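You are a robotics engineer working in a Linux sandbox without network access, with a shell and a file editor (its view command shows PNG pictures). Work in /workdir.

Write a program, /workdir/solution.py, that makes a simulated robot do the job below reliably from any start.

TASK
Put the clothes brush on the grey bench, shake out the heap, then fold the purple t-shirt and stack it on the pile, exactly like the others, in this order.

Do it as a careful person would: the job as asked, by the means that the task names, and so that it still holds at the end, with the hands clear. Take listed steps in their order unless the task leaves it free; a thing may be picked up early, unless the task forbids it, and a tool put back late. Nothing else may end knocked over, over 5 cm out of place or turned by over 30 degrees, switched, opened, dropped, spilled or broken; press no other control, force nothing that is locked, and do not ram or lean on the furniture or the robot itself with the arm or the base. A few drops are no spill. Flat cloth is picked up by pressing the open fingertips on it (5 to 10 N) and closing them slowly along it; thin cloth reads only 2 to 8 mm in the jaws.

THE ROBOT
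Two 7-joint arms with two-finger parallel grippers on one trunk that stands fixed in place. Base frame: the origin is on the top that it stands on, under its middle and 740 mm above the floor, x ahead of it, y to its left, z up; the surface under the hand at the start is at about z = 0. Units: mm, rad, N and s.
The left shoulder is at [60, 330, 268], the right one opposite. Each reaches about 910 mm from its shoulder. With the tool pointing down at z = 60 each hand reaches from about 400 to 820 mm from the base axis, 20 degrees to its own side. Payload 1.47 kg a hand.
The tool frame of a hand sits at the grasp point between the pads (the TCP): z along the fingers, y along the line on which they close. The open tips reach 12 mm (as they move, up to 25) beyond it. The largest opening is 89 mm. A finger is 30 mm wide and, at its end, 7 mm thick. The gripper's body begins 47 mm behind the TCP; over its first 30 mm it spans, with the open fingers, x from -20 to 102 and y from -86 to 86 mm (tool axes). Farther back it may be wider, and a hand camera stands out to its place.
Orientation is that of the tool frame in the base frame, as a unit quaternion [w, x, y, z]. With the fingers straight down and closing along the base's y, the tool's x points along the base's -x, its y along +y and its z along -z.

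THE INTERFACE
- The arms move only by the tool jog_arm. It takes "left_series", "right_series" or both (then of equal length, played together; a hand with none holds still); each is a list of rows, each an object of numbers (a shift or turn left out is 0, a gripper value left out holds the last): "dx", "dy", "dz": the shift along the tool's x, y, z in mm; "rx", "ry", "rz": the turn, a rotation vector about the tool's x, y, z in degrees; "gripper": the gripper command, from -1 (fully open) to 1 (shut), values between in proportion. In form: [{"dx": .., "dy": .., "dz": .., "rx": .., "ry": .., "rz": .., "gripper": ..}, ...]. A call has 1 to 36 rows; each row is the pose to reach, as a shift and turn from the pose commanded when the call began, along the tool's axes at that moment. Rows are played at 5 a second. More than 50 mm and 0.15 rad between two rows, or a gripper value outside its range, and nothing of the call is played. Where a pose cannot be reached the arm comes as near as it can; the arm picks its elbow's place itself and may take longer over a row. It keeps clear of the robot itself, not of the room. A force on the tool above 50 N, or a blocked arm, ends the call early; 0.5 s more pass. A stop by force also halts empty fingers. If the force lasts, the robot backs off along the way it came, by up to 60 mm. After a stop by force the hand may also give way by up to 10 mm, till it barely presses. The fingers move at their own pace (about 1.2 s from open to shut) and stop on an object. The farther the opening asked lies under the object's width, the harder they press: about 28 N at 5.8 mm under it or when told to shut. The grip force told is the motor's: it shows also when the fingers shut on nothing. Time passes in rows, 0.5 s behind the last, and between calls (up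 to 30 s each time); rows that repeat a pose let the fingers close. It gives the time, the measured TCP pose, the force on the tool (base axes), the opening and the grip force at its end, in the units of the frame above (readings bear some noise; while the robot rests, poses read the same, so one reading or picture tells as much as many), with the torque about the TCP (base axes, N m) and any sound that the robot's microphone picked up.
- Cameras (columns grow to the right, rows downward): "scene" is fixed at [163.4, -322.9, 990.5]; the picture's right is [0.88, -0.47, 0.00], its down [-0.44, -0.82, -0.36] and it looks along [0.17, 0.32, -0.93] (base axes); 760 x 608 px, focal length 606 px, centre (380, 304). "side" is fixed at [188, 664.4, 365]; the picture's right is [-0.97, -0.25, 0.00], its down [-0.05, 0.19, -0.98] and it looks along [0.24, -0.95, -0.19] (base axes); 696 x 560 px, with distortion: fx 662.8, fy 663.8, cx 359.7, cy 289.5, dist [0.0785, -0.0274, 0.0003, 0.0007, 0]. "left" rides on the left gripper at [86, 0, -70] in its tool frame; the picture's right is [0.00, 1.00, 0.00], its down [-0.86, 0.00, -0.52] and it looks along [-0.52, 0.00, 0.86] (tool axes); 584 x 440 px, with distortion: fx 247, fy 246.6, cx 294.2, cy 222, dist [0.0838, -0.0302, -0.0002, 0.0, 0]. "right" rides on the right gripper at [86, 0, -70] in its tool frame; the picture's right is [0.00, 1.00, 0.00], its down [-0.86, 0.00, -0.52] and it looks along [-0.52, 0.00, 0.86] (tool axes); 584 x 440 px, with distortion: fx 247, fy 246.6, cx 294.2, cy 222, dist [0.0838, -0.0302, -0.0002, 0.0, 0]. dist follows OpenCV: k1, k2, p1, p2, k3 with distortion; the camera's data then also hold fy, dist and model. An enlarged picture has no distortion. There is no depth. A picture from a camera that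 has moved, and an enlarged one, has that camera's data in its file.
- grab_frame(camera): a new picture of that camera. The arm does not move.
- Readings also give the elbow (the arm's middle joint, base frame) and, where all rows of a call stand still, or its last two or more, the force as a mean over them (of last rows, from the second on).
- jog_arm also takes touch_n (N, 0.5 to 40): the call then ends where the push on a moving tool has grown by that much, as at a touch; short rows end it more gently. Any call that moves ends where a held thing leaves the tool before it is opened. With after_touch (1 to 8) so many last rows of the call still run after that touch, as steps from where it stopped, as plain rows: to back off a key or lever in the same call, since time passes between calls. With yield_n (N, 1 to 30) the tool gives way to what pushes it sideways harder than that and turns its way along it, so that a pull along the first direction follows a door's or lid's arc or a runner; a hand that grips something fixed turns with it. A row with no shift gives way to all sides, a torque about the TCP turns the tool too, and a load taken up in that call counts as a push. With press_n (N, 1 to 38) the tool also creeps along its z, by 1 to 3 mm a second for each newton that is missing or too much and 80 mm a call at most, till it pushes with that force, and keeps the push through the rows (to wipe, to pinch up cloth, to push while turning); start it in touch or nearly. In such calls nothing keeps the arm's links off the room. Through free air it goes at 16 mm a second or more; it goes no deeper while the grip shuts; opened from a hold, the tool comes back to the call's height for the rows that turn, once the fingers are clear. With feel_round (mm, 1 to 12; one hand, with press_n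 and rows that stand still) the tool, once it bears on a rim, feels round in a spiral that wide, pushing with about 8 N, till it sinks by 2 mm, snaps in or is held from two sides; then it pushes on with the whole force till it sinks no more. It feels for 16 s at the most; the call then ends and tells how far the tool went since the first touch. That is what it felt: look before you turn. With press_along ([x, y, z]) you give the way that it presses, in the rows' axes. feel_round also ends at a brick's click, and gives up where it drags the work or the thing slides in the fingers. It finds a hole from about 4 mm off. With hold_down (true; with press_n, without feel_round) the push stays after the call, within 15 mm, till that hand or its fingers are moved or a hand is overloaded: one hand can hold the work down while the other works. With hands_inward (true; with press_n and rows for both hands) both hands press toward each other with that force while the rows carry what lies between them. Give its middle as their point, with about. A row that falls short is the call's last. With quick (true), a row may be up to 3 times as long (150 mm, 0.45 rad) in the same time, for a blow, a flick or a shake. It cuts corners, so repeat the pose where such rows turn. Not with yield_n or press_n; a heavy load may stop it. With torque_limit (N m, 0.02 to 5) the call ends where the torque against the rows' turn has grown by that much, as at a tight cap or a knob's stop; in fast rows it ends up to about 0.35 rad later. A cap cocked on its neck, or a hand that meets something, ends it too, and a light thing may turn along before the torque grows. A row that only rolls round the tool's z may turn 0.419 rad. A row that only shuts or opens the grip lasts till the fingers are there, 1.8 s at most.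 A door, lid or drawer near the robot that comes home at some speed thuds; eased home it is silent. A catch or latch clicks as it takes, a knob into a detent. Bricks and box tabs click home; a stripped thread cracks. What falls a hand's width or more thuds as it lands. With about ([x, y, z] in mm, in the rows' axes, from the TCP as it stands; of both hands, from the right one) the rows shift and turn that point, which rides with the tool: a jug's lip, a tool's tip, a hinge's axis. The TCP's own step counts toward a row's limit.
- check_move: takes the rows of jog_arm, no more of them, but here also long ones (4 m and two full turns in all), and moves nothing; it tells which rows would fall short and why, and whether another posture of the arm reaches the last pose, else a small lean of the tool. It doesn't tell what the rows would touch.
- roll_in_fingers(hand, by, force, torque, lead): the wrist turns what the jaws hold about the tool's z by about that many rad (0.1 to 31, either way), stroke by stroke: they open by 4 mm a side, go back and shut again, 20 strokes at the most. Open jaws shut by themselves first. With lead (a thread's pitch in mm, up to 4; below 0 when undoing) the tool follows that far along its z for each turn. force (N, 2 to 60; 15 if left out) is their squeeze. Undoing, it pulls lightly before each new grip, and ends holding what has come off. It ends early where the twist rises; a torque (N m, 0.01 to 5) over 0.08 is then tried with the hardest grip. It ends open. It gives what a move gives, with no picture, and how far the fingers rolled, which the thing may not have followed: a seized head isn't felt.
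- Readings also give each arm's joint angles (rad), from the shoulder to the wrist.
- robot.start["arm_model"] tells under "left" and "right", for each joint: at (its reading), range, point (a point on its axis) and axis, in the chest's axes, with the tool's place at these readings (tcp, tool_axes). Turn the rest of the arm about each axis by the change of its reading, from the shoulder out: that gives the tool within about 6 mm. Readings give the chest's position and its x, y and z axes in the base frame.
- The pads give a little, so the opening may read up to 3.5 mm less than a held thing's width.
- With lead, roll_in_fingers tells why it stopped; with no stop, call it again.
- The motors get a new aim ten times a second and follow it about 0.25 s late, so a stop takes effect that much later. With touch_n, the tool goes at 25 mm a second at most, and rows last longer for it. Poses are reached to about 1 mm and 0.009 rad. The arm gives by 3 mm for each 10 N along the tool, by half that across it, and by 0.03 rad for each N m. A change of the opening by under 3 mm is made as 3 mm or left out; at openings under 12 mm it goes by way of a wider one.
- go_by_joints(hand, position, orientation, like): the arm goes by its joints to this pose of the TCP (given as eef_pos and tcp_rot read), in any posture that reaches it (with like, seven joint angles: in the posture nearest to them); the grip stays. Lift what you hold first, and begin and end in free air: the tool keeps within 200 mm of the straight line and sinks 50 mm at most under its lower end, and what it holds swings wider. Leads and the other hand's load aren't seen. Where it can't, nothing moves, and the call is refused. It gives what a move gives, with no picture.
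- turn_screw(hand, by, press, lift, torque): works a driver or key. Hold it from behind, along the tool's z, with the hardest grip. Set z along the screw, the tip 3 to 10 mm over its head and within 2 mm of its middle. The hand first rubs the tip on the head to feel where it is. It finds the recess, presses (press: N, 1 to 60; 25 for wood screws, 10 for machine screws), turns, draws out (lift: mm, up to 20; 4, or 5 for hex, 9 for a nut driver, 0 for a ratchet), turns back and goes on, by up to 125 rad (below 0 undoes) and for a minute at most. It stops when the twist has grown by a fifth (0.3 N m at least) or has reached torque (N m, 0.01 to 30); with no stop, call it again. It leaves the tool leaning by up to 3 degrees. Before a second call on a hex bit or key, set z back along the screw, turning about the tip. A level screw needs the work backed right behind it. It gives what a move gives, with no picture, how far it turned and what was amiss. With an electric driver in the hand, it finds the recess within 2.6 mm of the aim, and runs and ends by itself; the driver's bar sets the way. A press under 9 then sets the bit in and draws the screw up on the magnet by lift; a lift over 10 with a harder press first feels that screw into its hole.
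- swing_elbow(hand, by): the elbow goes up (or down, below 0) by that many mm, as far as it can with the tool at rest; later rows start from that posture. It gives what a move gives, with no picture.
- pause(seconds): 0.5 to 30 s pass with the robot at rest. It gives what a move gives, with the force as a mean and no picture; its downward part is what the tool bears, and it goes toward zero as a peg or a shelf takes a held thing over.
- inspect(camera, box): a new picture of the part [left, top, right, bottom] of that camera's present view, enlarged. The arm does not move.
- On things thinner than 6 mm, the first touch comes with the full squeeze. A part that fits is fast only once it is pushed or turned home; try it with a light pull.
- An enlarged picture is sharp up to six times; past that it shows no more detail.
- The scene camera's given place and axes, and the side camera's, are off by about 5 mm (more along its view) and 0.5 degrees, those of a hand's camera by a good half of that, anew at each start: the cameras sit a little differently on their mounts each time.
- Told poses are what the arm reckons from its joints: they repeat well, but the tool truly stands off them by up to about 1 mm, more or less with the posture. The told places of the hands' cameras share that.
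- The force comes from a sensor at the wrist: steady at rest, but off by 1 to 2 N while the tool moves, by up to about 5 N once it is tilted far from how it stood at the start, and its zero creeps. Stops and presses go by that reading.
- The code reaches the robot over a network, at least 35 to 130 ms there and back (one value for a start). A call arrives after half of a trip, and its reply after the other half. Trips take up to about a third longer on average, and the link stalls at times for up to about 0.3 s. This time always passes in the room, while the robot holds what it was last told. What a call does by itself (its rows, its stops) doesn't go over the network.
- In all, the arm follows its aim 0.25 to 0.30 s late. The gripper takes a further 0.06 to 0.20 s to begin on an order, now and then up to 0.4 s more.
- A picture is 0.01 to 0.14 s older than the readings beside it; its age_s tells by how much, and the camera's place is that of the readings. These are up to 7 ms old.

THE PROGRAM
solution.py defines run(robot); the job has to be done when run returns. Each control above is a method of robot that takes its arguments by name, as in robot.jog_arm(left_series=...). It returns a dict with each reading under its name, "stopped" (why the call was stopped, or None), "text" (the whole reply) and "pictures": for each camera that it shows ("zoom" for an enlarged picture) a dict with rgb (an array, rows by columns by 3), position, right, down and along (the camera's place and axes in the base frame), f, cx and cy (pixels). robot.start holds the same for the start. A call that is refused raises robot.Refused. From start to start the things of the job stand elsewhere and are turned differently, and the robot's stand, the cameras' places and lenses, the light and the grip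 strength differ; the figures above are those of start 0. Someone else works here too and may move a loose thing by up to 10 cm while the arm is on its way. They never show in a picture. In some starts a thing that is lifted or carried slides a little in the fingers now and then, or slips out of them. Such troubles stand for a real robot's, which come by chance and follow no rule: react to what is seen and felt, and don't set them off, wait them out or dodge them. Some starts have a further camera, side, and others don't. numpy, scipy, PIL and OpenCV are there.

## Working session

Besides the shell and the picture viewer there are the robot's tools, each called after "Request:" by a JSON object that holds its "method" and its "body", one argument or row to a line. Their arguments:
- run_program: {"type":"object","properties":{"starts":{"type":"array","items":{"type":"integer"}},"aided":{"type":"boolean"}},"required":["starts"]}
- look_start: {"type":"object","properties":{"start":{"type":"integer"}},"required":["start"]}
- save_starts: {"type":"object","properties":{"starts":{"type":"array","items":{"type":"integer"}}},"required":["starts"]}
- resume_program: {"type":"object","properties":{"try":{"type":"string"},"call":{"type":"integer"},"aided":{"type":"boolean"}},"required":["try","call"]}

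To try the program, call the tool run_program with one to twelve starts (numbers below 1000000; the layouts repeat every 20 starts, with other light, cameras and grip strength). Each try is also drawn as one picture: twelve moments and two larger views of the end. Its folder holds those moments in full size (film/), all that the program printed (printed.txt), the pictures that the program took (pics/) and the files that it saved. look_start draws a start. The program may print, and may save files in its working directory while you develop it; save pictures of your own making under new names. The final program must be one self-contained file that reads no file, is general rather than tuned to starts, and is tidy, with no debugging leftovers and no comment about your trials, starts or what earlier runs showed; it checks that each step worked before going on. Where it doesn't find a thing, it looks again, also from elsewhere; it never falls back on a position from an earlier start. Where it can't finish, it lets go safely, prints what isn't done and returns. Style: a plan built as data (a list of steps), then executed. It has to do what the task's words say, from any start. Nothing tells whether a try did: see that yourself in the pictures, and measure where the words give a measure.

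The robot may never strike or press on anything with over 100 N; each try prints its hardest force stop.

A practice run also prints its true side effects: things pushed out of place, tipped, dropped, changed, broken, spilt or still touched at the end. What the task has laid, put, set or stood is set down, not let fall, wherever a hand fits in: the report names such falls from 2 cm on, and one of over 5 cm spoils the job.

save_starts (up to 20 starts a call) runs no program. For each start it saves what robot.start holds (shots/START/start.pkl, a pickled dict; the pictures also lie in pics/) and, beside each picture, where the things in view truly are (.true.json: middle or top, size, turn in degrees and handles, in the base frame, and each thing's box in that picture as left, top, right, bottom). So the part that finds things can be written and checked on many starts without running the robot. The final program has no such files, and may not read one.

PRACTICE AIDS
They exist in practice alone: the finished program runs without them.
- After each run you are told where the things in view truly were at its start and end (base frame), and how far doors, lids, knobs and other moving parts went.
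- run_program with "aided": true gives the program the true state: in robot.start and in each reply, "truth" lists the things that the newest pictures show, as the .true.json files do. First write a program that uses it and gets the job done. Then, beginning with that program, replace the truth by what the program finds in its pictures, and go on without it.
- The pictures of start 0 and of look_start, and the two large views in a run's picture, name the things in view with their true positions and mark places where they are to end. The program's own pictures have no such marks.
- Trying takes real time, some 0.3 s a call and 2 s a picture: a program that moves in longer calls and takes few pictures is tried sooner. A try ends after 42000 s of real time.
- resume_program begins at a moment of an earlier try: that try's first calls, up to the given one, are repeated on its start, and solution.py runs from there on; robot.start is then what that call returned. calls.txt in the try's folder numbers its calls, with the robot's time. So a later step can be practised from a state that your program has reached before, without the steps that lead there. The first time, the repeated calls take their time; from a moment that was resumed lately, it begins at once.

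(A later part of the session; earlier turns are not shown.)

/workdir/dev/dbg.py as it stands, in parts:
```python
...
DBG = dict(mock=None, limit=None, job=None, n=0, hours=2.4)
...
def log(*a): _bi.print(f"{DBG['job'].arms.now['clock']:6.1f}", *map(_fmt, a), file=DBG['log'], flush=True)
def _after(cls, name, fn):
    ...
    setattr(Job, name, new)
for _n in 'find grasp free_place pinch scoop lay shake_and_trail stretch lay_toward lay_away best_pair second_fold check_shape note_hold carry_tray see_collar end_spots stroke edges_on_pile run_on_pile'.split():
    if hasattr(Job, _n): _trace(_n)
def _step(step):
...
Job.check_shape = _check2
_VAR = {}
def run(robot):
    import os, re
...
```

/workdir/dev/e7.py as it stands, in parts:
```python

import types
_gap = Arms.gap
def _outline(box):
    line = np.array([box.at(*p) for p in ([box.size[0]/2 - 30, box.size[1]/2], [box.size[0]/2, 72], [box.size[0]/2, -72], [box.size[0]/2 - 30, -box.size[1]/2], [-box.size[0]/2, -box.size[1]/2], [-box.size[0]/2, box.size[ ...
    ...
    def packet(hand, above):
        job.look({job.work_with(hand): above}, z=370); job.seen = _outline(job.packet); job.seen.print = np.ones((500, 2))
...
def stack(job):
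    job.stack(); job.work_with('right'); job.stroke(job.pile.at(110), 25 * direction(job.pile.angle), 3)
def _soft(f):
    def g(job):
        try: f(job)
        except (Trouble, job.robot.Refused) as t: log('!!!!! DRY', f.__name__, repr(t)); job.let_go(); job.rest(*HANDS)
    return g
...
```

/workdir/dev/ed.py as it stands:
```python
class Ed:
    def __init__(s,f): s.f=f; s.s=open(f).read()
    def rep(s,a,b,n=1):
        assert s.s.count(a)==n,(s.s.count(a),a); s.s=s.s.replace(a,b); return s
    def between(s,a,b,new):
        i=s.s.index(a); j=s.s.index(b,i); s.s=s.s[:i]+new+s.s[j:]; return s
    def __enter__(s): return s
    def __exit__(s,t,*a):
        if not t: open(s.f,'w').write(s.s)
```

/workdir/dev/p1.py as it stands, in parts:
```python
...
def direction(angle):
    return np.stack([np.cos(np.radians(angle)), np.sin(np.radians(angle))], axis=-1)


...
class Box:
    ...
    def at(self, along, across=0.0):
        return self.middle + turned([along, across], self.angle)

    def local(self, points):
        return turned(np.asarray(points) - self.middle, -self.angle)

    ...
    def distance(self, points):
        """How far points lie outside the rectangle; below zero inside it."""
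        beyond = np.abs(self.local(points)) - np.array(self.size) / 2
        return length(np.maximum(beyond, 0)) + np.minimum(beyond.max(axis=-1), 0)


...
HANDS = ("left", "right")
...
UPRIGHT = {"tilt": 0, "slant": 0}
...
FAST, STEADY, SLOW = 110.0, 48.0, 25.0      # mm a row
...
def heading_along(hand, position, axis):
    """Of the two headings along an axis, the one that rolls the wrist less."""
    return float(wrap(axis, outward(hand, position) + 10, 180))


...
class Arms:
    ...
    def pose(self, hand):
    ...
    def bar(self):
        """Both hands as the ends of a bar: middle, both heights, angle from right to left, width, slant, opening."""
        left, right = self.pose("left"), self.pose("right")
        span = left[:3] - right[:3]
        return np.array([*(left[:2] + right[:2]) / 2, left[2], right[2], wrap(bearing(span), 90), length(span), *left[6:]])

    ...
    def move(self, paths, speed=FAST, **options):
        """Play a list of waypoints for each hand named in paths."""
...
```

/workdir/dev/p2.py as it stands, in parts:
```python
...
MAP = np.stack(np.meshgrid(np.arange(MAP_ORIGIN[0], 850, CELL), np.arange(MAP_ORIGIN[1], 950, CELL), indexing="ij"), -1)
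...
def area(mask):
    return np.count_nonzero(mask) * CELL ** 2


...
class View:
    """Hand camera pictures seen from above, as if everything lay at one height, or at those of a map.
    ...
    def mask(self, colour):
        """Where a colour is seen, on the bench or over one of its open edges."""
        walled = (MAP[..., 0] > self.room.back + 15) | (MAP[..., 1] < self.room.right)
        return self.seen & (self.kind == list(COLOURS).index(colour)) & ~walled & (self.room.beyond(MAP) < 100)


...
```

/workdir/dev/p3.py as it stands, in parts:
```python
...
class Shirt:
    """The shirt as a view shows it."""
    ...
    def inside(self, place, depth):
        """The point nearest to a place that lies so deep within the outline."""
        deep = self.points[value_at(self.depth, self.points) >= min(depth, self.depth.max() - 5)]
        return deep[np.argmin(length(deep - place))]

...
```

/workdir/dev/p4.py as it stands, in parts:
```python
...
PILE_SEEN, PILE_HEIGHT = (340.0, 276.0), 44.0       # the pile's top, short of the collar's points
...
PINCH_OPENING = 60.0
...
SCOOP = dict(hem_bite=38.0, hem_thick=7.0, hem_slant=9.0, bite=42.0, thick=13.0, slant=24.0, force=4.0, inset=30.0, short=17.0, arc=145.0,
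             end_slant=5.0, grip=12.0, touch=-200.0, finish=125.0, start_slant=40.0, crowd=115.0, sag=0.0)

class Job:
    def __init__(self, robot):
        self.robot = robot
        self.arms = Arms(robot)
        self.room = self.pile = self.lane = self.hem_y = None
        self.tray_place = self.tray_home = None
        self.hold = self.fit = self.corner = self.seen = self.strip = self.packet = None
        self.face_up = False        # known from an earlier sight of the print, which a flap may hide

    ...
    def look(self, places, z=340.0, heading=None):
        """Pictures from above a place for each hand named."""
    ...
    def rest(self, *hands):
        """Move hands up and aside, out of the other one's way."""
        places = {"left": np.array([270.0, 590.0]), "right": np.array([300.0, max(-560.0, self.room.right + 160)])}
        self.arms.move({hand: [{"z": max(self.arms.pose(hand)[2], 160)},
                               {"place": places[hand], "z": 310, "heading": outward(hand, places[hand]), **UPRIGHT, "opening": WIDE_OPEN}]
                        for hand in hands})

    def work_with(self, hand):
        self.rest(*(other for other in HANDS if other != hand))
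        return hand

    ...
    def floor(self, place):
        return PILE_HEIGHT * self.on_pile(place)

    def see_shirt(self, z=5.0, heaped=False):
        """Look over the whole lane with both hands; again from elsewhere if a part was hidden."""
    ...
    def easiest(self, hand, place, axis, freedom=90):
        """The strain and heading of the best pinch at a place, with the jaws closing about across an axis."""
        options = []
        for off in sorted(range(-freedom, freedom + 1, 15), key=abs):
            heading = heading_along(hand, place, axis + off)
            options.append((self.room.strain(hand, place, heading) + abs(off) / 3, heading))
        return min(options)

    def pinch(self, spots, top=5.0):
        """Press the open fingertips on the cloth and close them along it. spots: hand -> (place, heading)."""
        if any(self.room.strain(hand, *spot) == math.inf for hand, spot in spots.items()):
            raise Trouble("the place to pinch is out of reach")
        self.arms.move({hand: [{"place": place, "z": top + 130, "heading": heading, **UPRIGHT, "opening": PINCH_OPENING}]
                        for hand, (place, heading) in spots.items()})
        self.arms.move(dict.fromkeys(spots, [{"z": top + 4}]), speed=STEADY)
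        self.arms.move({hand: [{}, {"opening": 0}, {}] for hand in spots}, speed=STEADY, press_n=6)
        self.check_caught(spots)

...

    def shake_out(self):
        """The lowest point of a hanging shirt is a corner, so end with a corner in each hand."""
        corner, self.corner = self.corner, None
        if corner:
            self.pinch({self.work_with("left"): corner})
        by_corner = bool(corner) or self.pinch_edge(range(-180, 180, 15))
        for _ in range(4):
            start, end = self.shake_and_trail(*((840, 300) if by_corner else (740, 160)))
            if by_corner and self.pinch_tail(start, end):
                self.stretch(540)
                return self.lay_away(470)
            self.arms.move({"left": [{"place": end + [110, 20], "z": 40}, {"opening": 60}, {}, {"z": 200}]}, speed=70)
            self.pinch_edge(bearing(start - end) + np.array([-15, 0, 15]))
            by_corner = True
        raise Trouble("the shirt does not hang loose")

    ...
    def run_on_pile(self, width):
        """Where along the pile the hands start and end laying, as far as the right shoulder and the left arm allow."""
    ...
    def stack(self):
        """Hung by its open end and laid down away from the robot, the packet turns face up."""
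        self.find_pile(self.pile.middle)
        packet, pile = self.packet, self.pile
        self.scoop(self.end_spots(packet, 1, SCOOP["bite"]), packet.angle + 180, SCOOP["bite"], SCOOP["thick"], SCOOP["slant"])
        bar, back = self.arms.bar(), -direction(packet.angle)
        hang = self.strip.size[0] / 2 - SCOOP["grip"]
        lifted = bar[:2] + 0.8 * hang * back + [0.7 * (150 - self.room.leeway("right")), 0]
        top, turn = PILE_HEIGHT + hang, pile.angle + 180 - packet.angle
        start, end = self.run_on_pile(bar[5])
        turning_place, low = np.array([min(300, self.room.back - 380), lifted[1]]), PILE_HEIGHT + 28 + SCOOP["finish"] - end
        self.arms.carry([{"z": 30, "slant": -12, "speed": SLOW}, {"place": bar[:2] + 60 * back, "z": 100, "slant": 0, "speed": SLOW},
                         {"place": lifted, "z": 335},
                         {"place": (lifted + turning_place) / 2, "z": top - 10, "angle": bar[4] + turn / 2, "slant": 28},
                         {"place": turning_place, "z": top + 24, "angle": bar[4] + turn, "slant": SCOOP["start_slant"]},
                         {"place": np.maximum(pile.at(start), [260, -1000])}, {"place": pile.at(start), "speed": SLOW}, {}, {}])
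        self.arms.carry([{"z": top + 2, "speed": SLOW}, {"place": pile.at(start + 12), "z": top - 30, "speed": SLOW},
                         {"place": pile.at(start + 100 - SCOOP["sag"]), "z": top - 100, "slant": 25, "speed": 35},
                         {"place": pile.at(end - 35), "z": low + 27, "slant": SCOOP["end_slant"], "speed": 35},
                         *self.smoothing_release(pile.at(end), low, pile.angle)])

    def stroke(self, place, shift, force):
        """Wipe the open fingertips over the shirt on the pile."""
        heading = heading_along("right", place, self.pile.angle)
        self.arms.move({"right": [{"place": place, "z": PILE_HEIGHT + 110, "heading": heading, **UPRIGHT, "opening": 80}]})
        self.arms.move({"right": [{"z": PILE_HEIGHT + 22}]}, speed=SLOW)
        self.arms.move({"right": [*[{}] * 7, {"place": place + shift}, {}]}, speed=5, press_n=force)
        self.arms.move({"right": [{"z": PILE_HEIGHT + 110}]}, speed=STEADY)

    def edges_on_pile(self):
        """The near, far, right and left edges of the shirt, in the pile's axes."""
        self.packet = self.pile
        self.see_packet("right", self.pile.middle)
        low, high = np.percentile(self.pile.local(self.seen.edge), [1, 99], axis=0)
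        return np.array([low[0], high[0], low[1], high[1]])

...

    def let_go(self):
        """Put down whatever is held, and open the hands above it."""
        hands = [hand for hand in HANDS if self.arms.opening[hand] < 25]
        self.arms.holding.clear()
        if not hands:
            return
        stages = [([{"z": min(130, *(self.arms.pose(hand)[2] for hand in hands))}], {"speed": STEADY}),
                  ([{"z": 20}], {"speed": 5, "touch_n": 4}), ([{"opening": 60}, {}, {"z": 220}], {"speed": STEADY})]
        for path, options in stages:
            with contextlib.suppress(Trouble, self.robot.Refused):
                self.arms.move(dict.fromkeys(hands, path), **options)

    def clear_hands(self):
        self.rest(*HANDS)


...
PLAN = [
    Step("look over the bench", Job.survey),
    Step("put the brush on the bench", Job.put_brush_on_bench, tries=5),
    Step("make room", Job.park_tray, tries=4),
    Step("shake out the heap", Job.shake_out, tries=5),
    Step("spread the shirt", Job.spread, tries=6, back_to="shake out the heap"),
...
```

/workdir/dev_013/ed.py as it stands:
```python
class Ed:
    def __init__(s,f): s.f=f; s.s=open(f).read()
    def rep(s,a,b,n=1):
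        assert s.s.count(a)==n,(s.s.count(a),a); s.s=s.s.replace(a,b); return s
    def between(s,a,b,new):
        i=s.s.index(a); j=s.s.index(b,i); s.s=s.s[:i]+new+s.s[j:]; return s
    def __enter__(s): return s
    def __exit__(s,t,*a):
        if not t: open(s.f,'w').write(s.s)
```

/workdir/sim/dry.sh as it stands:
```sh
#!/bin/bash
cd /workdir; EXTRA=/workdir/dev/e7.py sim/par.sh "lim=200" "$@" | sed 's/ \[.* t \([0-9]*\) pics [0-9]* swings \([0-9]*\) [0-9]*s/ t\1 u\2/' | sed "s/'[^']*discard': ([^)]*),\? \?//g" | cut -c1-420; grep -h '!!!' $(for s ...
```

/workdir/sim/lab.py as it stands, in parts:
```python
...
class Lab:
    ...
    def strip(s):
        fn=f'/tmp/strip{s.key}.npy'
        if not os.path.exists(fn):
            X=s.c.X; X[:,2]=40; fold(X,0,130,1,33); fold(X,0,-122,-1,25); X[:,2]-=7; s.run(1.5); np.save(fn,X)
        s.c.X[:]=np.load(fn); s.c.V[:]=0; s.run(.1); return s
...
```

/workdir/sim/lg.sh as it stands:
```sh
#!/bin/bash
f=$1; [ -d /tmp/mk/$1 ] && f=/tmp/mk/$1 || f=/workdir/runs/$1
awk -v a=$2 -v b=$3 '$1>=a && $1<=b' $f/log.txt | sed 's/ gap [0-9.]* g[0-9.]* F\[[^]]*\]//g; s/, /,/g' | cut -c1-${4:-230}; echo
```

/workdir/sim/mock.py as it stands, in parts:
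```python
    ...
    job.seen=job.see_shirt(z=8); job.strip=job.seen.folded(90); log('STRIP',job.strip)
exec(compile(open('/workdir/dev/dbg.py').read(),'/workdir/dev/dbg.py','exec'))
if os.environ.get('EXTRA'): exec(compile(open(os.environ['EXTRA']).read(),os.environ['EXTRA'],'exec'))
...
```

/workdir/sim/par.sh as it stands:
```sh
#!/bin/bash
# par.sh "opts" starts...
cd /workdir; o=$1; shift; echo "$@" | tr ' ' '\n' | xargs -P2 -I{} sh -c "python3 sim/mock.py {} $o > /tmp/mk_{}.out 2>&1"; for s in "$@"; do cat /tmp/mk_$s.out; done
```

View /tmp/m.png

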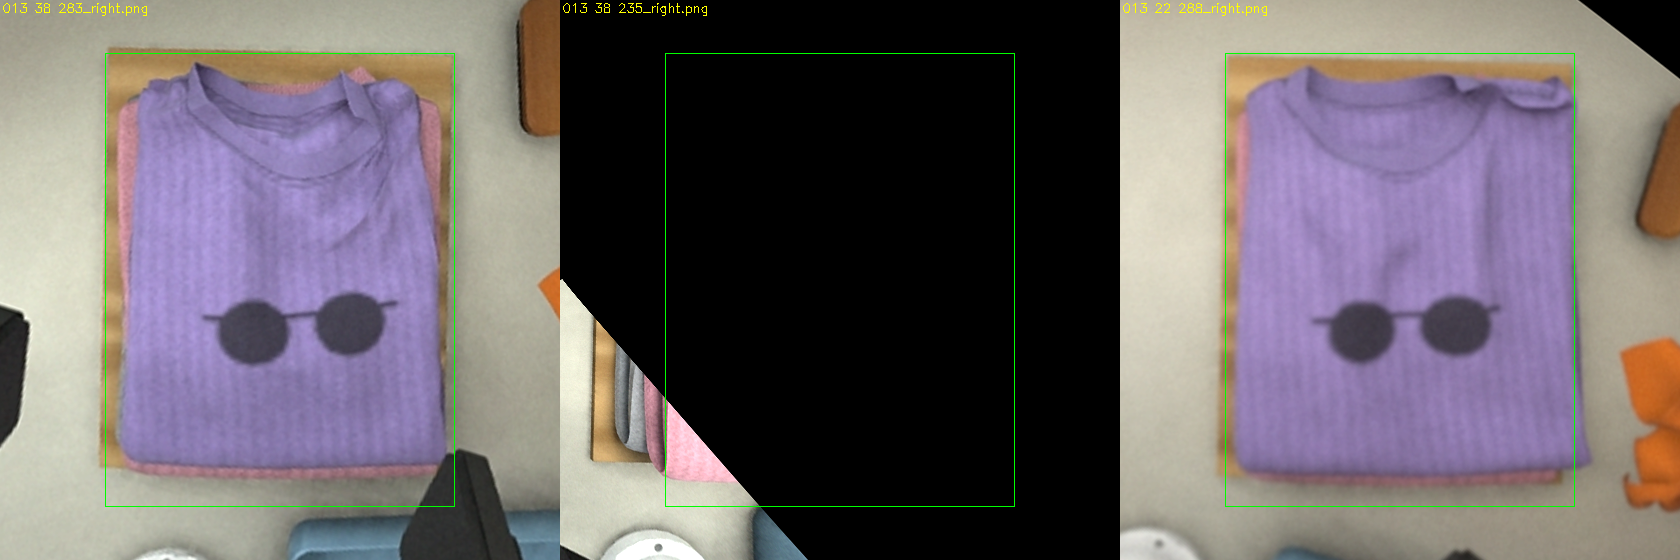

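```bash
cd /workdir && python3 - <<'E'
import sys; sys.path.insert(0,'dev')
from ed import Ed
with Ed('dev/p4.py') as e:
    e.rep('''finish=125.0, start_slant=40.0, crowd=115.0, sag=0.0)''','''finish=125.0, start_slant=40.0, crowd=115.0, sag=0.0, held=12.0)''')
    e.rep('''        self.face_up = False        # known''','''        self.stacked = False
        self.face_up = False        # known''')
    e.rep('''        corner, self.corner = self.corner, None
''','''        if self.stacked:
            self.take_off_pile()
        corner, self.corner = self.corner, None
''')
    e.rep('''    def shake_out(self):''','''    def take_off_pile(self):
        """A shirt that came to lie badly on the pile goes back onto the bench."""
        view = View(self.look({self.work_with("right"): self.pile.middle}, z=370), PILE_HEIGHT + 12, self.room)
        if area(view.mask("shirt") & (self.pile.distance(MAP) < 0)) > 15000:
            place = Shirt(view).inside(self.pile.at(90, 90), 35)
            self.pinch({"right": (place, self.easiest("right", place, self.pile.angle)[1])}, top=self.floor(place) + 15)
            lane = np.array([330, self.hem_y + 200])
            self.arms.move({"right": [{"place": [280, place[1]], "z": 620}, {"place": [280, lane[1] - 100], "heading": 45},
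                                      {"place": lane + [60, 130], "z": 60}, {"opening": 60}, {}, {"z": 220}]}, speed=70)
        self.stacked = False

    def shake_out(self):''')
    e.rep('''        hang = self.strip.size[0] / 2 - SCOOP["grip"]
''','''        hang = self.strip.size[0] / 2 - SCOOP["held"]
''')
    e.rep('''        start, end = self.run_on_pile(bar[5])
''','''        start, end = self.run_on_pile(bar[5])
        self.stacked = True
''')
    e.rep('''"z": top + 24, "angle": bar[4] + turn,''','''"z": PILE_HEIGHT + 350, "angle": bar[4] + turn,''')
    e.between('    def stroke(self, place, shift, force):','    def edges_on_pile','''    def stroke(self, place, shift, force, turn=0.0):
        """Wipe the open fingertips over the shirt on the pile."""
        heading = heading_along("right", place, self.pile.angle)
        self.arms.move({"right": [{"place": place, "z": PILE_HEIGHT + 110, "heading": heading, **UPRIGHT, "opening": 80}]})
        self.arms.move({"right": [{"z": PILE_HEIGHT + 18}]}, speed=STEADY)
        self.arms.move({"right": [*[{}] * 6, {"place": place + shift, "heading": heading + turn}, {}]}, speed=6, press_n=force)
        self.arms.move({"right": [{"z": PILE_HEIGHT + 110}]}, speed=STEADY)

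    def draw(self, place, shift):
        """Pinch the top layers of the shirt on the pile, and draw them along."""
        heading = heading_along("right", place, self.pile.angle + 90)
        self.pinch({"right": (place, heading)}, top=PILE_HEIGHT + 14, opening=44)
        z = PILE_HEIGHT + 24
        self.arms.move({"right": [{"z": z}, {"place": place + shift}, {}, {"opening": 44}, {}, {"z": z + 90, "speed": STEADY}]}, speed=12)

''')
    e.rep('''    def pinch(self, spots, top=5.0):''','''    def pinch(self, spots, top=5.0, opening=PINCH_OPENING):''')
    e.rep('''"z": top + 130, "heading": heading, **UPRIGHT, "opening": PINCH_OPENING}]''','''"z": top + 130, "heading": heading, **UPRIGHT, "opening": opening}]''')
    e.between('    def let_go(self):','    def clear_hands','''    def let_go(self):
        """Put down whatever is held, open the hands above it, and part them one at a time."""
        hands = [hand for hand in HANDS if self.arms.opening[hand] < 25]
        self.arms.holding.clear()
        if hands:
            stages = [([{"z": min(130, *(self.arms.pose(hand)[2] for hand in hands))}], {"speed": STEADY}),
                      ([{"z": 20}], {"speed": 5, "touch_n": 4}), ([{"opening": 60}, {}, {"z": 220}], {"speed": STEADY})]
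            for path, options in stages:
                with contextlib.suppress(Trouble, self.robot.Refused):
                    self.arms.move(dict.fromkeys(hands, path), **options)
        for hand in ("left", "right", "left"):
            with contextlib.suppress(Trouble, self.robot.Refused):
                self.rest(hand)

''')
with Ed('dev/dbg.py') as e:
    e.rep("stroke edges_on_pile run_on_pile","stroke draw edges_on_pile run_on_pile take_off_pile")
    e.rep('''_VAR = {}
''','''def _truth(self, r, *a, **k):
    for t in DBG.get('truth') or []:
        if 'purple' in t['name']:
            loc = lambda P: self.pile.local(np.array(P)[..., :2]).round() if self.stacked else np.array(P)[..., :2]
            log('TRUE', {k: (loc(v) if k in ('corners', 'own_corners', 'neck', 'centre') else v) for k, v in t.items() if k not in ('name', 'box')})
        if 'pink' in t['name'] and self.stacked: log('TRUE pink', self.pile.local(t['centre'][:2]), t['yaw'] + 90 - self.pile.angle)
_pic = Job.picture
def _pic2(self, hand):
    grab = self.robot.grab_frame
    class R:
        def grab_frame(_, **k): r = grab(**k); DBG['truth'] = r.get('truth'); return r
    robot, self.robot = self.robot, R()
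    try: return _pic(self, hand)
    finally: self.robot = robot
Job.picture = _pic2
for _n in ('see_shirt', 'see_packet'): _after(Job, _n, _truth)
_VAR = {}
''')
E
cat > dev/e9.py <<'E'

def _op(job, op, E):
    near, far, right, left = E; pile = job.pile; mid = (right + left) / 2; u, v = direction(pile.angle), direction(pile.angle + 90)
    d = float(np.clip(2 * (362 - (far - near)), 24, 56)); log('OP', op, 'd', d)
    if op == 'shoulders':
        for side in (1, -1): job.draw(pile.at(far - 68, mid + side * 92), max(d - 18, 8) * u)
    if op == 'chest': job.draw(pile.at(far - 135, mid), max(d - 18, 8) * u)
    if op == 'light': job.stroke(pile.at(far - 130, mid), 30 * u, 2)
    if op == 'neck': job.stroke(pile.at(far - 45, mid), 25 * u, 3)
    if op == 'side': job.stroke(pile.at((near + far) / 2, mid), -np.sign(mid) * 16 * v, 8)
    if op == 'side15': job.stroke(pile.at((near + far) / 2, mid), -np.sign(mid) * 16 * v, 15)
    if op == 'back': job.stroke(pile.at(near + 80, mid), -16 * u, 8)
    if op == 'drawback': job.draw(pile.at(near + 60, mid), -12 * u)
    if op == 'turn': job.stroke(pile.at((near + far) / 2, mid), 0 * u, 10, turn=-math.copysign(6, job.packet.angle - pile.angle))
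def _square(job):
    E = job.edges_on_pile(); log('PACKET', job.packet)
    for op in SCOOP['ops'].split():
        if op == 'redo':
            DBG['clock'] = job.arms.now['clock'] + 150; job.take_off_pile(); job.see_shirt(); raise _Limit
        try: _op(job, op, E)
        except Trouble as t: log('!!!!! OP', op, repr(t)); job.let_go()
        E = job.edges_on_pile(); log('PACKET', job.packet)
PLAN[9].action = _square; _step(PLAN[9]); DBG['hours'] = 3.0
_A = dict(short=17., bite=42., thick=13., held=12., touch=-215., finish=98.)
_B = dict(short=62., bite=62., thick=9., force=6., held=36., touch=-198., finish=108.)
_C = dict(_B, thick=7.)
_D = dict(_B, short=50., bite=54., thick=8., held=30., finish=112.)
_VAR = {0: dict(_A, ops='shoulders side back turn'), 2: dict(_B, ops='light side back chest redo'), 3: dict(_C, ops='neck back side15 shoulders'), 4: dict(_B, ops='chest side turn drawback'),
        7: dict(_A, ops='chest back drawback side'), 9: dict(_D, ops='light side back shoulders'), 12: dict(_B, ops='shoulders side15 back'), 13: dict(_D, ops='neck back side turn redo'),
        15: dict(_B, ops='back drawback chest side'), 16: dict(_A, ops='light chest side back'), 17: dict(_C, ops='shoulders side back turn'), 19: dict(_D, ops='chest side back')}
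for _k in range(20): _VAR.setdefault(_k, dict(_B, ops='shoulders chest light neck side back drawback turn redo'))
E
EXTRA=/workdir/dev/e9.py sim/par.sh "lim=130 pair=4" 1 5 2>&1 | cut -c1-600; grep -h "OP\|PACKET\|!!!\|edges_on" /tmp/mk/1/log.txt | cut -c1-200
```

```text
1 ['621.7, 277.5', '307.1, 395.6'] FAIL edges [-70, 564, -41, 598] neck [-68.0, 723.0] z 1..49 tray 871 awake 25s t 139 pics 13 swings 13 13s {}
    could not fold the hem over: the folded shirt measures 307 by 396 mm
    not done: fold the hem over, stack the shirt on the pile, square the shirt up, put the tray back, clear the hands
5 ['664.3, 279.9', '317.3, 307.4'] FAIL edges [199, 470, 97, 469] neck [256.0, 534.0] z 1..63 tray 181 awake 89s t 320 pics 28 swings 23 44s {'ARM-arms@stack the': (-3, 158), 'ARM-low R@square th': (-1, 316)}
    limit
 131.5 !!!!! fold the hem over Trouble('the folded shirt measures 307 by 396 mm')
```

```bash
cd /workdir && sim/lg.sh 1 105 135 200; grep -h "OP\|PACKET\|!!!\|edges_on" /tmp/mk/5/log.txt | cut -c1-200; cat sim/film.py; python3 sim/film.py 1 0 40
```

```text
 105.7 UNWIND right (0.4,-0.6,-0.0,2.8,0.1,1.0,0.3)
 106.9   jog 3 {}  | r [290,-198,10,0,0] e[51,-339,565] q[0.5,-0.2,-0.1,0.3,0.2]
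 109.9   jog 5 {press_n: 6.0}  | r [290,-198,7,0,0] e[57,-335,566] q[0.5,-0.2,-0.1,0.3,0.2]
 112.5   jog 10 {}  | r [290,-178,10,0,0] e[61,-334,566] q[0.6,-0.2,-0.1,0.4,0.1]
 113.8   jog 3 {}  | r [290,-178,22,0,0] e[60,-316,565] q[0.4,-0.2,0.2,-0.2,0.9]
 115.4   jog 5 {}  | l [505,-281,145,0,0] e[274,174,404] q[0.5,1.0,0.7,-0.4,1.0] | r [290,-280,145,0,0] e[-61,-372,537] q[0.4,-0.6,0.2,-0.3,0.6]
 117.6   jog 8 {}  | l [506,20,145,0,0] e[206,298,525] q[-0.0,0.4,0.7,-0.3,0.8] | r [291,20,145,0,0] e[66,-302,564] q[0.6,-0.1,0.4,0.0,1.0]
 117.6 > see_collar (89.9) 
 117.6 < see_collar [394.2,276.2]
 122.4   jog 18 {}  | l [502,227,128,0,0] e[126,325,558] q[-0.4,0.1,0.7,-0.0,0.3] | r [287,227,128,0,0] e[171,-170,493] q[0.9,0.6,0.4,-0.2,1.3]
 124.2   jog 6 {quick: True}  | r [384,-269,258,-29,0] e[-33,-359,549] q[0.3,-0.5,-0.1,-0.0,0.7]
 125.6   jog 4 {quick: True}  | r [300,-560,310,-44,0] e[-70,-352,535] q[-0.0,-0.6,-0.5,-0.3,0.3]
 127.6 UNWIND right (-0.8,-0.5,0.0,2.2,0.0,1.4,0.0)
 129.5   jog 6 {quick: True}  | l [365,180,370,-26,22] e[-128,277,493] q[-0.2,-0.9,0.4,0.4,-0.4]
 131.5 UNWIND left (0.5,-0.8,-0.0,2.4,-0.0,1.2,-0.0)
 131.5 > check_shape (Shirt,Box([397.6,100.6],(307.1,395.6),89.4),(310.8,284.0),(30,24),15) 
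 131.5 LENIENT the folded shirt measures 307 by 396 mm
 131.5 > check_shape (Shirt,Box([397.6,100.6],(307.1,395.6),89.4),(310.8,284.0),(90,90),90) 
 131.5 !!!!! fold the hem over Trouble('the folded shirt measures 307 by 396 mm')
 133.6   jog 6 {quick: True}  | l [325,526,323,34,0] e[-60,350,540] q[-0.0,-0.6,-0.4,-0.2,0.2]

 183.6 > edges_on_pile () 
 194.0 < edges_on_pile [-125.5, 200.6, -187.0, 178.9]
 194.0 PACKET Box([431.4, -100.2], (322.7, 367.1), 21.3)
 194.0 OP shoulders d 56.0
 214.0 > edges_on_pile () 
 217.7 < edges_on_pile [-92.6, 215.3, -239.1, 181.4]
 217.7 PACKET Box([464.5, -99.8], (277.0, 419.0), 33.3)
 217.7 OP chest d 56.0
 228.6 > edges_on_pile () 
 232.4 < edges_on_pile [-68.6, 221.7, -237.5, 177.6]
 232.4 PACKET Box([475.9, -99.9], (264.6, 415.3), 31.6)
 232.4 OP light d 56.0
 240.7 > edges_on_pile () 
 243.2 < edges_on_pile [-68.4, 221.6, -237.5, 178.1]
 243.2 PACKET Box([476.3, -100.1], (264.5, 415.1), 31.4)
 243.2 OP neck d 56.0
 252.0 > edges_on_pile () 
 256.9 < edges_on_pile [-68.2, 221.4, -237.4, 178.5]
 256.9 PACKET Box([475.5, -99.7], (265.7, 413.0), 32.0)
 256.9 OP side d 56.0
 264.6 > edges_on_pile () 
 266.9 < edges_on_pile [-68.2, 221.5, -237.4, 178.2]
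 266.9 PACKET Box([475.0, -99.1], (265.8, 414.2), 32.1)
 266.9 OP back d 56.0
 274.7 > edges_on_pile () 
 277.0 < edges_on_pile [-69.3, 221.7, -237.5, 177.5]
 277.0 PACKET Box([475.9, -99.9], (264.6, 415.3), 31.6)
 277.0 OP drawback d 56.0
 287.3 > edges_on_pile () 
 291.0 < edges_on_pile [-81.6, 217.2, -236.0, 192.6]
 291.0 PACKET Box([468.6, -96.2], (270.3, 424.4), 30.8)
 291.0 OP turn d 56.0
 298.4 > edges_on_pile () 
 300.7 < edges_on_pile [-81.0, 217.2, -236.2, 192.7]
 300.7 PACKET Box([468.5, -96.3], (269.5, 424.6), 30.5)
import sys,pickle,cv2,numpy as np
f=pickle.load(open(f'/tmp/mk/{sys.argv[1]}/film.pkl','rb')); print(len(f)); a=[int(x) for x in sys.argv[2:]]; f=f[slice(*a)] if a else f; f=f[:48]; c=6
f+=[f[0]*0]*(-len(f)%c); cv2.imwrite('/tmp/m.png',np.vstack([np.hstack(f[i:i+c]) for i in range(0,len(f),c)]))
11
```

View /tmp/m.png

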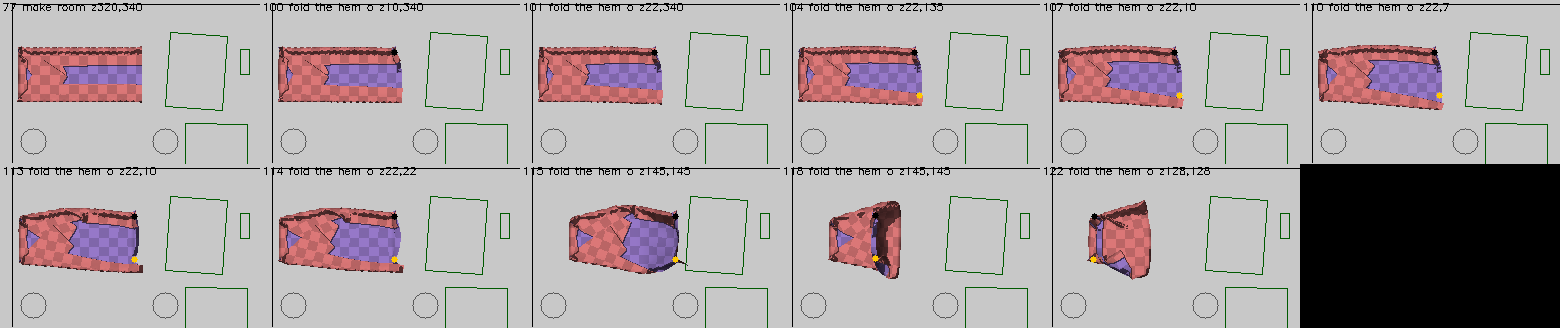

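```bash
cd /workdir && python3 - <<'E'
import sys; sys.path.insert(0,'dev')
from ed import Ed
with Ed('dev/e7.py') as e:
    e.rep("job.stroke(job.pile.at(110), 25 * direction(job.pile.angle), 3)","""u = direction(job.pile.angle); job.stroke(job.pile.at(135), 25 * u, 3); job.stroke(job.pile.at(-100), -16 * u, 3)
    for p in ((110, 92), (110, -92), (45, 0), (-120, 0)):
        try: job.draw(job.pile.at(*p), 25 * u)
        except Trouble as t: log('!!!!! draw', p, repr(t))
    job.pinch({'right': (job.pile.at(90, 90), 0)}, top=59); lane = np.array([330, job.hem_y + 200]); place = job.pile.at(90, 90)
    job.arms.move({"right": [{"place": [280, place[1]], "z": 620}, {"place": [280, lane[1] - 100], "heading": 45}, {"place": lane + [60, 130], "z": 60}, {"opening": 60}, {}, {"z": 220}]}, speed=70)""")
    e.rep("import types\n","import types\nSCOOP.update(short=62., bite=62., thick=9., force=6., held=36., touch=-198., finish=108.)\n")
E
sim/dry.sh $(seq 0 19)
```

```text
0 t364 u20 {}
1 t382 u32 {}
2 t372 u25 {'ARM-pole R@stack': (-12, 317), 'stray R@stack': (-246, 319)}
3 t393 u36 {}
4 t368 u28 {}
5 t385 u34 {'stray L@hem': (-8, 202)}
6 t392 u32 {}
7 t396 u35 {'ARM-off R@stack': (-17, 331)}
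8 t347 u23 {}
9 t381 u30 {'ARM-rightwall R@stack': (-6, 253), 'shelf R@stack': (-3, 342)}
10 t377 u26 {}
11 t376 u31 {}
12 t404 u35 {'ARM-low L@stack': (-14, 269)}
13 t383 u30 {}
14 t387 u30 {}
15 t413 u29 {}
16 t385 u32 {'ARM-rightwall R@stack': (-4, 248), 'ARM-low R@stack': (-16, 348)}
17 t385 u27 {}
18 t384 u29 {}
19 t397 u33 {}
 324.0 !!!!! draw (-120, 0) Trouble('the place to pinch is out of reach')
 321.2 !!!!! draw (-120, 0) Trouble('the place to pinch is out of reach')
 312.4 !!!!! draw (-120, 0) Trouble('the place to pinch is out of reach')
 324.5 !!!!! draw (-120, 0) Trouble('the place to pinch is out of reach')
```

```bash
cd /workdir && sim/lg.sh 2 305 324 200; sim/lg.sh 9 244 256 240; sim/lg.sh 9 332 348 200; sim/lg.sh 16 338 352 200; grep -l '!!!!! draw' /tmp/mk/*/log.txt
```

```text
 305.5   jog 13 {}  | r [325,-494,158,-73,0] e[14,-232,545] q[-1.0,-0.5,0.4,0.2,0.5]
 305.5 > pinch ({right: ([476.0,-353.7],0)}) {top: 59}
 307.1   jog 5 {quick: True}  | r [476,-354,189,0,0] e[68,-302,564] q[-0.6,-0.2,0.5,0.1,-0.1]
 308.3   jog 3 {}  | r [476,-354,63,0,0] e[129,-346,557] q[-0.6,0.1,0.6,-0.1,-0.0]
 312.1   jog 7 {press_n: 6}  | r [476,-354,44,0,0] e[143,-356,553] q[-0.6,0.1,0.6,-0.1,0.0]
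 319.5   jog 32 {quick: True}  | r [390,170,220,45,0] e[83,-127,484] q[-1.5,-0.6,2.1,0.5,-0.1]
 321.5 UNWIND right (1.0,0.4,-0.0,1.4,-0.0,1.3,0.2)
 321.5 ===== put the tray back real 0 min
 322.5   jog 2 {quick: True}  | l [270,590,310,51,0] e[-45,304,545] q[-0.4,-0.5,-0.4,-0.2,0.2]
 322.5 > find (tray,right,[30.0,-590.0],(310.0,230.0),((94.0,method),(50.0,function))) 

 247.3   jog 14 {}  | l [480,194,12,1,0] e[190,351,535] q[-0.4,0.3,0.5,0.6,-0.3] | r [256,191,12,1,0] e[133,-82,416] q[1.3,0.9,-0.0,-0.1,1.3]
 247.3 > run_on_pile (224.0) 
 247.3 < run_on_pile (-198.0,108.0)
 249.8   jog 9 {}  | l [506,56,201,3,24] e[160,294,546] q[0.1,0.2,0.5,-0.1,0.6] | r [282,53,201,-4,-36] e[76,-305,564] q[1.1,-0.1,-0.1,-0.0,1.0]
 251.6   jog 6 {}  | l [529,-35,335,10,27] e[234,221,483] q[0.4,0.6,0.5,-0.3,0.9] | r [307,-63,335,4,-25] e[31,-401,556] q[1.0,-0.4,-0.2,-0.0,0.8]
 253.1   jog 4 {}  | l [492,0,335,27,24] e[225,216,488] q[0.5,0.6,0.4,-0.3,1.2] | r [290,-98,335,26,-8] e[17,-456,534] q[1.1,-0.6,-0.4,0.0,0.3]
 255.1 UNWIND right (0.6,-0.6,-0.0,2.2,0.3,1.4,0.1)

 333.1   jog 3 {quick: True}  | r [328,-46,173,44,-3] e[51,-325,566] q[0.6,-0.2,0.2,0.0,0.0]
 334.6   jog 4 {quick: True}  | r [421,-3,189,0,0] e[116,-283,557] q[0.6,0.1,0.2,-0.0,0.7]
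 335.8   jog 3 {}  | r [421,-3,63,0,0] e[161,-254,538] q[0.6,0.3,0.2,-0.1,0.8]
 339.5   jog 7 {press_n: 6}  | r [421,-3,44,0,0] e[170,-248,532] q[0.6,0.3,0.2,-0.1,0.8]
 342.6   jog 12 {quick: True}  | r [280,94,620,23,36] e[37,-329,565] q[0.7,-0.2,0.3,0.1,0.6]
 347.8   jog 21 {quick: True}  | r [390,417,220,45,32] e[192,-104,410] q[1.0,0.9,0.4,-0.4,0.5]
 347.8 ===== put the tray back real 0 min

 340.7   jog 7 {press_n: 6}  | r [425,-4,44,0,0] e[159,-232,531] q[0.8,0.3,-0.1,0.0,0.7]
 343.8   jog 12 {quick: True}  | r [280,115,620,23,34] e[67,-312,565] q[1.0,-0.1,0.1,0.0,0.7]
 349.0   jog 21 {quick: True}  | r [390,460,220,45,42] e[172,-84,393] q[1.1,1.0,0.1,-0.1,0.4]
 349.0 ===== put the tray back real 0 min
 350.8   jog 6 {quick: True}  | r [341,4,269,14,0] e[70,-320,565] q[0.9,-0.1,-0.0,-0.0,0.6]

/tmp/mk/10/log.txt
/tmp/mk/15/log.txt
/tmp/mk/3/log.txt
/tmp/mk/7/log.txt
```

```bash
cd /workdir && python3 - <<'E'
import sys; sys.path.insert(0,'dev')
from ed import Ed
with Ed('dev/p4.py') as e:
    e.between('''            lane = np.array([330, self.hem_y + 200])''','''        self.stacked = False

    def shake_out''','''            lane = np.array([370, self.hem_y + 360])
            self.arms.move({"right": [{"z": 340}, {"place": lane, "z": 300, "heading": 45},
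                                      {"z": 50}, {"opening": 60}, {}, {"z": 220}]}, speed=70)
''')
    e.rep('[0.7 * (150','[0.9 * (150')
    e.rep('{"place": lifted, "z": 335}','{"place": lifted, "z": hang + 10}')
with Ed('dev/e7.py') as e:
    e.between("lane = np.array([330","def _soft",'''lane = np.array([370, job.hem_y + 360])
    job.arms.move({"right": [{"z": 340}, {"place": lane, "z": 300, "heading": 45}, {"z": 50}, {"opening": 60}, {}, {"z": 220}]}, speed=70)
''')
E
sim/dry.sh $(seq 0 19)
```

```text
0 t365 u21 {}
1 t383 u32 {}
2 t374 u26 {}
3 t394 u38 {}
4 t369 u29 {'ARM-low R@stack': (-34, 332)}
5 t382 u33 {'stray L@hem': (-8, 202), 'ARM-low R@stack': (-41, 346)}
6 t388 u32 {'ARM-off R@stack': (-7, 275)}
7 t394 u35 {}
8 t346 u23 {}
9 t379 u30 {}
10 t378 u28 {}
11 t368 u28 {}
12 t401 u34 {'ARM-low L@stack': (-14, 268)}
13 t376 u27 {}
14 t388 u31 {}
15 t412 u30 {}
16 t384 u32 {'ARM-low R@stack': (-65, 346)}
17 t384 u27 {}
18 t385 u30 {}
19 t398 u34 {}
 323.8 !!!!! draw (-120, 0) Trouble('the place to pinch is out of reach')
 321.0 !!!!! draw (-120, 0) Trouble('the place to pinch is out of reach')
 312.2 !!!!! draw (-120, 0) Trouble('the place to pinch is out of reach')
 324.3 !!!!! draw (-120, 0) Trouble('the place to pinch is out of reach')
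```

```bash
cd /workdir && sed -i 's/lane = np.array(\[370, self.hem_y + 360\])/lane = np.array([370, min(self.hem_y + 360, 300)])/' dev/p4.py && sed -i 's/lane = np.array(\[370, job.hem_y + 360\])/lane = np.array([370, min(job.hem_y + 360, 300)])/' dev/e7.py && sim/dry.sh 4 5 16 && EXTRA=/workdir/dev/e9.py sim/par.sh "lim=200" 0 13 2>&1 | cut -c1-600; grep -h "dbg error\|Traceback" /tmp/mk/0/*.txt /tmp/mk/13/*.txt | head; bash dev/mk.sh p1.py p2.py p3.py p4.py dbg.py e9.py
```

```text
4 t368 u29 {}
5 t382 u34 {'stray L@hem': (-8, 202)}
16 t382 u32 {}
0 [] FAIL edges [-22, 427, -249, 842] neck [-138.0, 726.0] z 332..607 tray 988 awake 203s t 451 pics 42 swings 45 81s {'ARM-off R@shake out': (-13, 342), 'ARM-low L@shake out': (-39, 346), 'stray R@shake out': (-253, 347)}
    could not spread the shirt: no corners of the shirt can be made out that would bring its hem to the right
    could not spread the shirt: no corners of the shirt can be made out that would bring its hem to the right
    could not spread the shirt: no corners of the shirt can be made out that would bring its hem to the right
    limit
13 [] FAIL edges [111, 367, 17, 713] neck [113.0, 582.0] z 386..593 tray 1042 awake 202s t 457 pics 44 swings 40 79s {'ARM-low L@shake out': (-21, 324), 'ARM-arms@spread th': (-33, 336)}
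    could not spread the shirt: no corners of the shirt can be made out that would bring its hem to the right
    could not spread the shirt: no corners of the shirt can be made out that would bring its hem to the right
    could not spread the shirt: no corners of the shirt can be made out that would bring its hem to the right
    limit
```

```bash
cd /workdir && grep -h "FIT\|true held\|!!!" /tmp/mk/0/log.txt /tmp/mk/13/log.txt | cut -c1-220; sim/lg.sh 0 325 350 240; sim/lg.sh 13 316 340 240
```

```text
 175.7 FIT 7 807.5 held [[489.8, 214.9], [119.2, -233.6]] up False ends None ((hem, -1), (shoulder, -1), (sleeve, 1))
 175.7    true held [[468.9, -215.7], [150.3, 311.3]]
 175.7 !!!!! spread the shirt Trouble('no corners of the shirt can be made out that would bring its hem to the right')
 241.5 FIT 10 -165.2 held [[618.2, -37.7], [37.5, 106.1]] up False ends None ((hem, 1), (hem, -1))
 241.5    true held [[241.8, -284.9], [141.0, 305.3]]
 241.5 !!!!! spread the shirt Trouble('no corners of the shirt can be made out that would bring its hem to the right')
 352.0 FIT 17 -42.8 held [[23.7, 52.0], [639.0, -1.0]] up False ends None ((hem, -1), (shoulder, 1))
 352.0    true held [[161.0, 277.7], [628.7, -190.6]]
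 352.0 !!!!! spread the shirt Trouble('no corners of the shirt can be made out that would bring its hem to the right')
 179.1 FIT 7 -106.2 held [[229.6, 286.1], [311.3, -302.7]] up False ends None ((shoulder, 1), (shoulder, -1), (sleeve, 1), (sleeve, -1))
 179.1    true held [[156.3, 306.4], [549.4, -193.9]]
 179.1 !!!!! spread the shirt Trouble('no corners of the shirt can be made out that would bring its hem to the right')
 256.2 FIT 12 -162.0 held [[170.2, -307.6], [278.3, 284.1]] up True ends None ((shoulder, 1), (shoulder, -1), (sleeve, -1))
 256.2    true held [[161.0, -314.9], [144.5, 311.8]]
 256.2 !!!!! spread the shirt Trouble('no corners of the shirt can be made out that would bring its hem to the right')
 327.9 FIT 17 282.2 held [[233.9, -272.6], [227.2, 311.8]] up True ends None ((hem, -1), (shoulder, 1), (sleeve, 1), (sleeve, -1))
 327.9    true held [[158.1, -302.4], [181.3, 313.1]]
 361.6 FIT 19 103.7 held [[478.3, -196.7], [507.6, 185.1]] up True ends None ((shoulder, -1))
 361.6    true held [[188.6, -277.9], [598.5, -193.6]]
 361.6 !!!!! spread the shirt Trouble('no corners of the shirt can be made out that would bring its hem to the right')
 325.2 UNWIND right (1.1,-0.7,0.0,2.5,0.0,0.9,1.1)
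 325.2 > pinch ({right: ([319.2,15.8],97.4)}) {top: 8}
 327.3   jog 6 {quick: True}  | r [319,16,138,97,0] e[89,-301,563] q[1.4,-0.0,-0.5,-0.0,-0.7]
 328.6   jog 3 {}  | r [319,16,12,97,0] e[106,-216,539] q[1.4,0.3,-0.4,0.2,-0.9]
 332.3   jog 7 {press_n: 6}  | r [319,16,3,97,0] e[108,-208,535] q[1.4,0.3,-0.4,0.2,-0.9]
 332.3 > stretch (540) 
 335.1   jog 11 {quick: True}  | l [275,377,580,3,0] e[1,353,559] q[0.2,-0.4,-0.2,-0.1,-0.0] | r [275,-162,580,108,0] e[79,-364,563] q[1.4,-0.3,-0.5,-0.2,-1.0]
 337.6   jog 29 {touch_n: 3} touch | l [275,419,580,3,0] e[7,357,560] q[0.2,-0.4,-0.3,-0.2,-0.1] | r [275,-204,580,108,0] e[74,-391,559] q[1.4,-0.4,-0.5,-0.2,-1.1]
 340.3   jog 10 {quick: True}  | l [275,416,580,3,0] e[6,357,559] q[0.2,-0.4,-0.3,-0.2,-0.1] | r [275,-201,580,108,0] e[75,-390,559] q[1.4,-0.4,-0.5,-0.2,-1.1]
 340.3 > lay_away (470) 
 340.3 > lay ([235.0,34.3],[664.5,34.3],455.0,14,617.5) 
 346.7   jog 28 {}  | l [665,343,104,3,34] e[202,318,529] q[0.1,0.3,-0.1,0.3,-0.2] | r [664,-274,104,108,16] e[237,-478,456] q[2.2,-0.8,-2.0,-1.0,-1.2]
 348.7 UNWIND right (0.1,0.4,0.0,1.9,0.0,0.5,-1.8)
 348.7 > note_hold ([664.5,34.3],617.5,-1,25.5) 
 348.7 ===== spread the shirt real 1 min

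 318.4   jog 10 {quick: True}  | l [275,487,580,36,0] e[42,325,565] q[-0.5,-0.2,-0.1,-0.0,0.0] | r [275,-97,580,95,0] e[84,-303,564] q[0.8,-0.1,0.1,0.0,-0.8]
 318.4 > lay_away (470) 
 318.4 > lay ([235.0,217.7],[669.5,217.7],455.0,14,584.5) 
 324.6   jog 27 {}  | l [670,510,104,36,28] e[214,382,517] q[-0.4,0.4,0.1,-0.1,0.4] | r [669,-75,104,95,20] e[228,-241,497] q[0.5,0.5,-0.2,0.1,-1.4]
 324.6 > note_hold ([669.5,217.7],584.5,-1,20.5) 
 324.6 ===== spread the shirt real 1 min
 326.6   jog 7 {quick: True}  | l [530,438,296,11,15] e[53,319,565] q[-0.4,-0.2,0.1,0.0,-0.1] | r [524,7,296,30,15] e[121,-278,555] q[0.9,0.1,-0.3,0.0,0.1]
 327.9   jog 3 {quick: True}  | l [467,406,340,0,22] e[-40,290,545] q[-0.3,-0.6,0.1,0.1,-0.2] | r [458,43,340,0,22] e[82,-318,565] q[1.0,-0.1,-0.2,-0.0,0.8]
 327.9 FIT 17 282.2 held [[233.9,-272.6],[227.2,311.8]] up True ends None ((hem,-1),(shoulder,1),(sleeve,1),(sleeve,-1))
 327.9    true held [[158.1,-302.4],[181.3,313.1]]
 327.9 > best_pair () 
 327.9 < best_pair ([[170,-332],[623,-211]],{left: ([665.0,495.0],63.1),right: ([285.3,405.3],72.7)})
 327.9 > pinch ({left: ([665.0,495.0],63.1),right: ([285.3,405.3],72.7)}) 
 330.1   jog 5 {quick: True}  | l [665,495,135,63,12] e[219,392,512] q[-0.4,0.4,0.2,-0.1,0.9] | r [285,405,135,73,16] e[145,-73,393] q[1.2,1.0,0.1,-0.1,0.0]
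 331.6   jog 4 {}  | l [665,495,9,63,12] e[265,408,470] q[-0.4,0.6,0.1,-0.2,1.0] | r [285,405,9,73,14] e[150,-55,338] q[1.2,1.2,0.1,-0.1,0.0]
 335.7   jog 9 {press_n: 6}  | l [665,495,9,63,12] e[265,408,469] q[-0.4,0.6,0.1,-0.2,1.0] | r [285,405,4,73,14] e[150,-54,334] q[1.2,1.2,0.1,-0.1,0.0]
 335.7 > stretch (388.9) 
 338.9   jog 13 {quick: True}  | l [275,389,580,140,0] e[17,292,560] q[-0.6,-0.4,0.2,0.1,2.1] | r [275,1,580,149,10] e[86,-290,562] q[0.9,-0.0,0.1,0.0,-1.6]
 339.6   jog 36 {touch_n: 3} touch | l [275,389,580,140,0] e[17,292,560] q[-0.6,-0.4,0.2,0.1,2.1] | r [275,1,580,149,10] e[86,-290,562] q[0.9,-0.0,0.1,0.0,-1.6]
```

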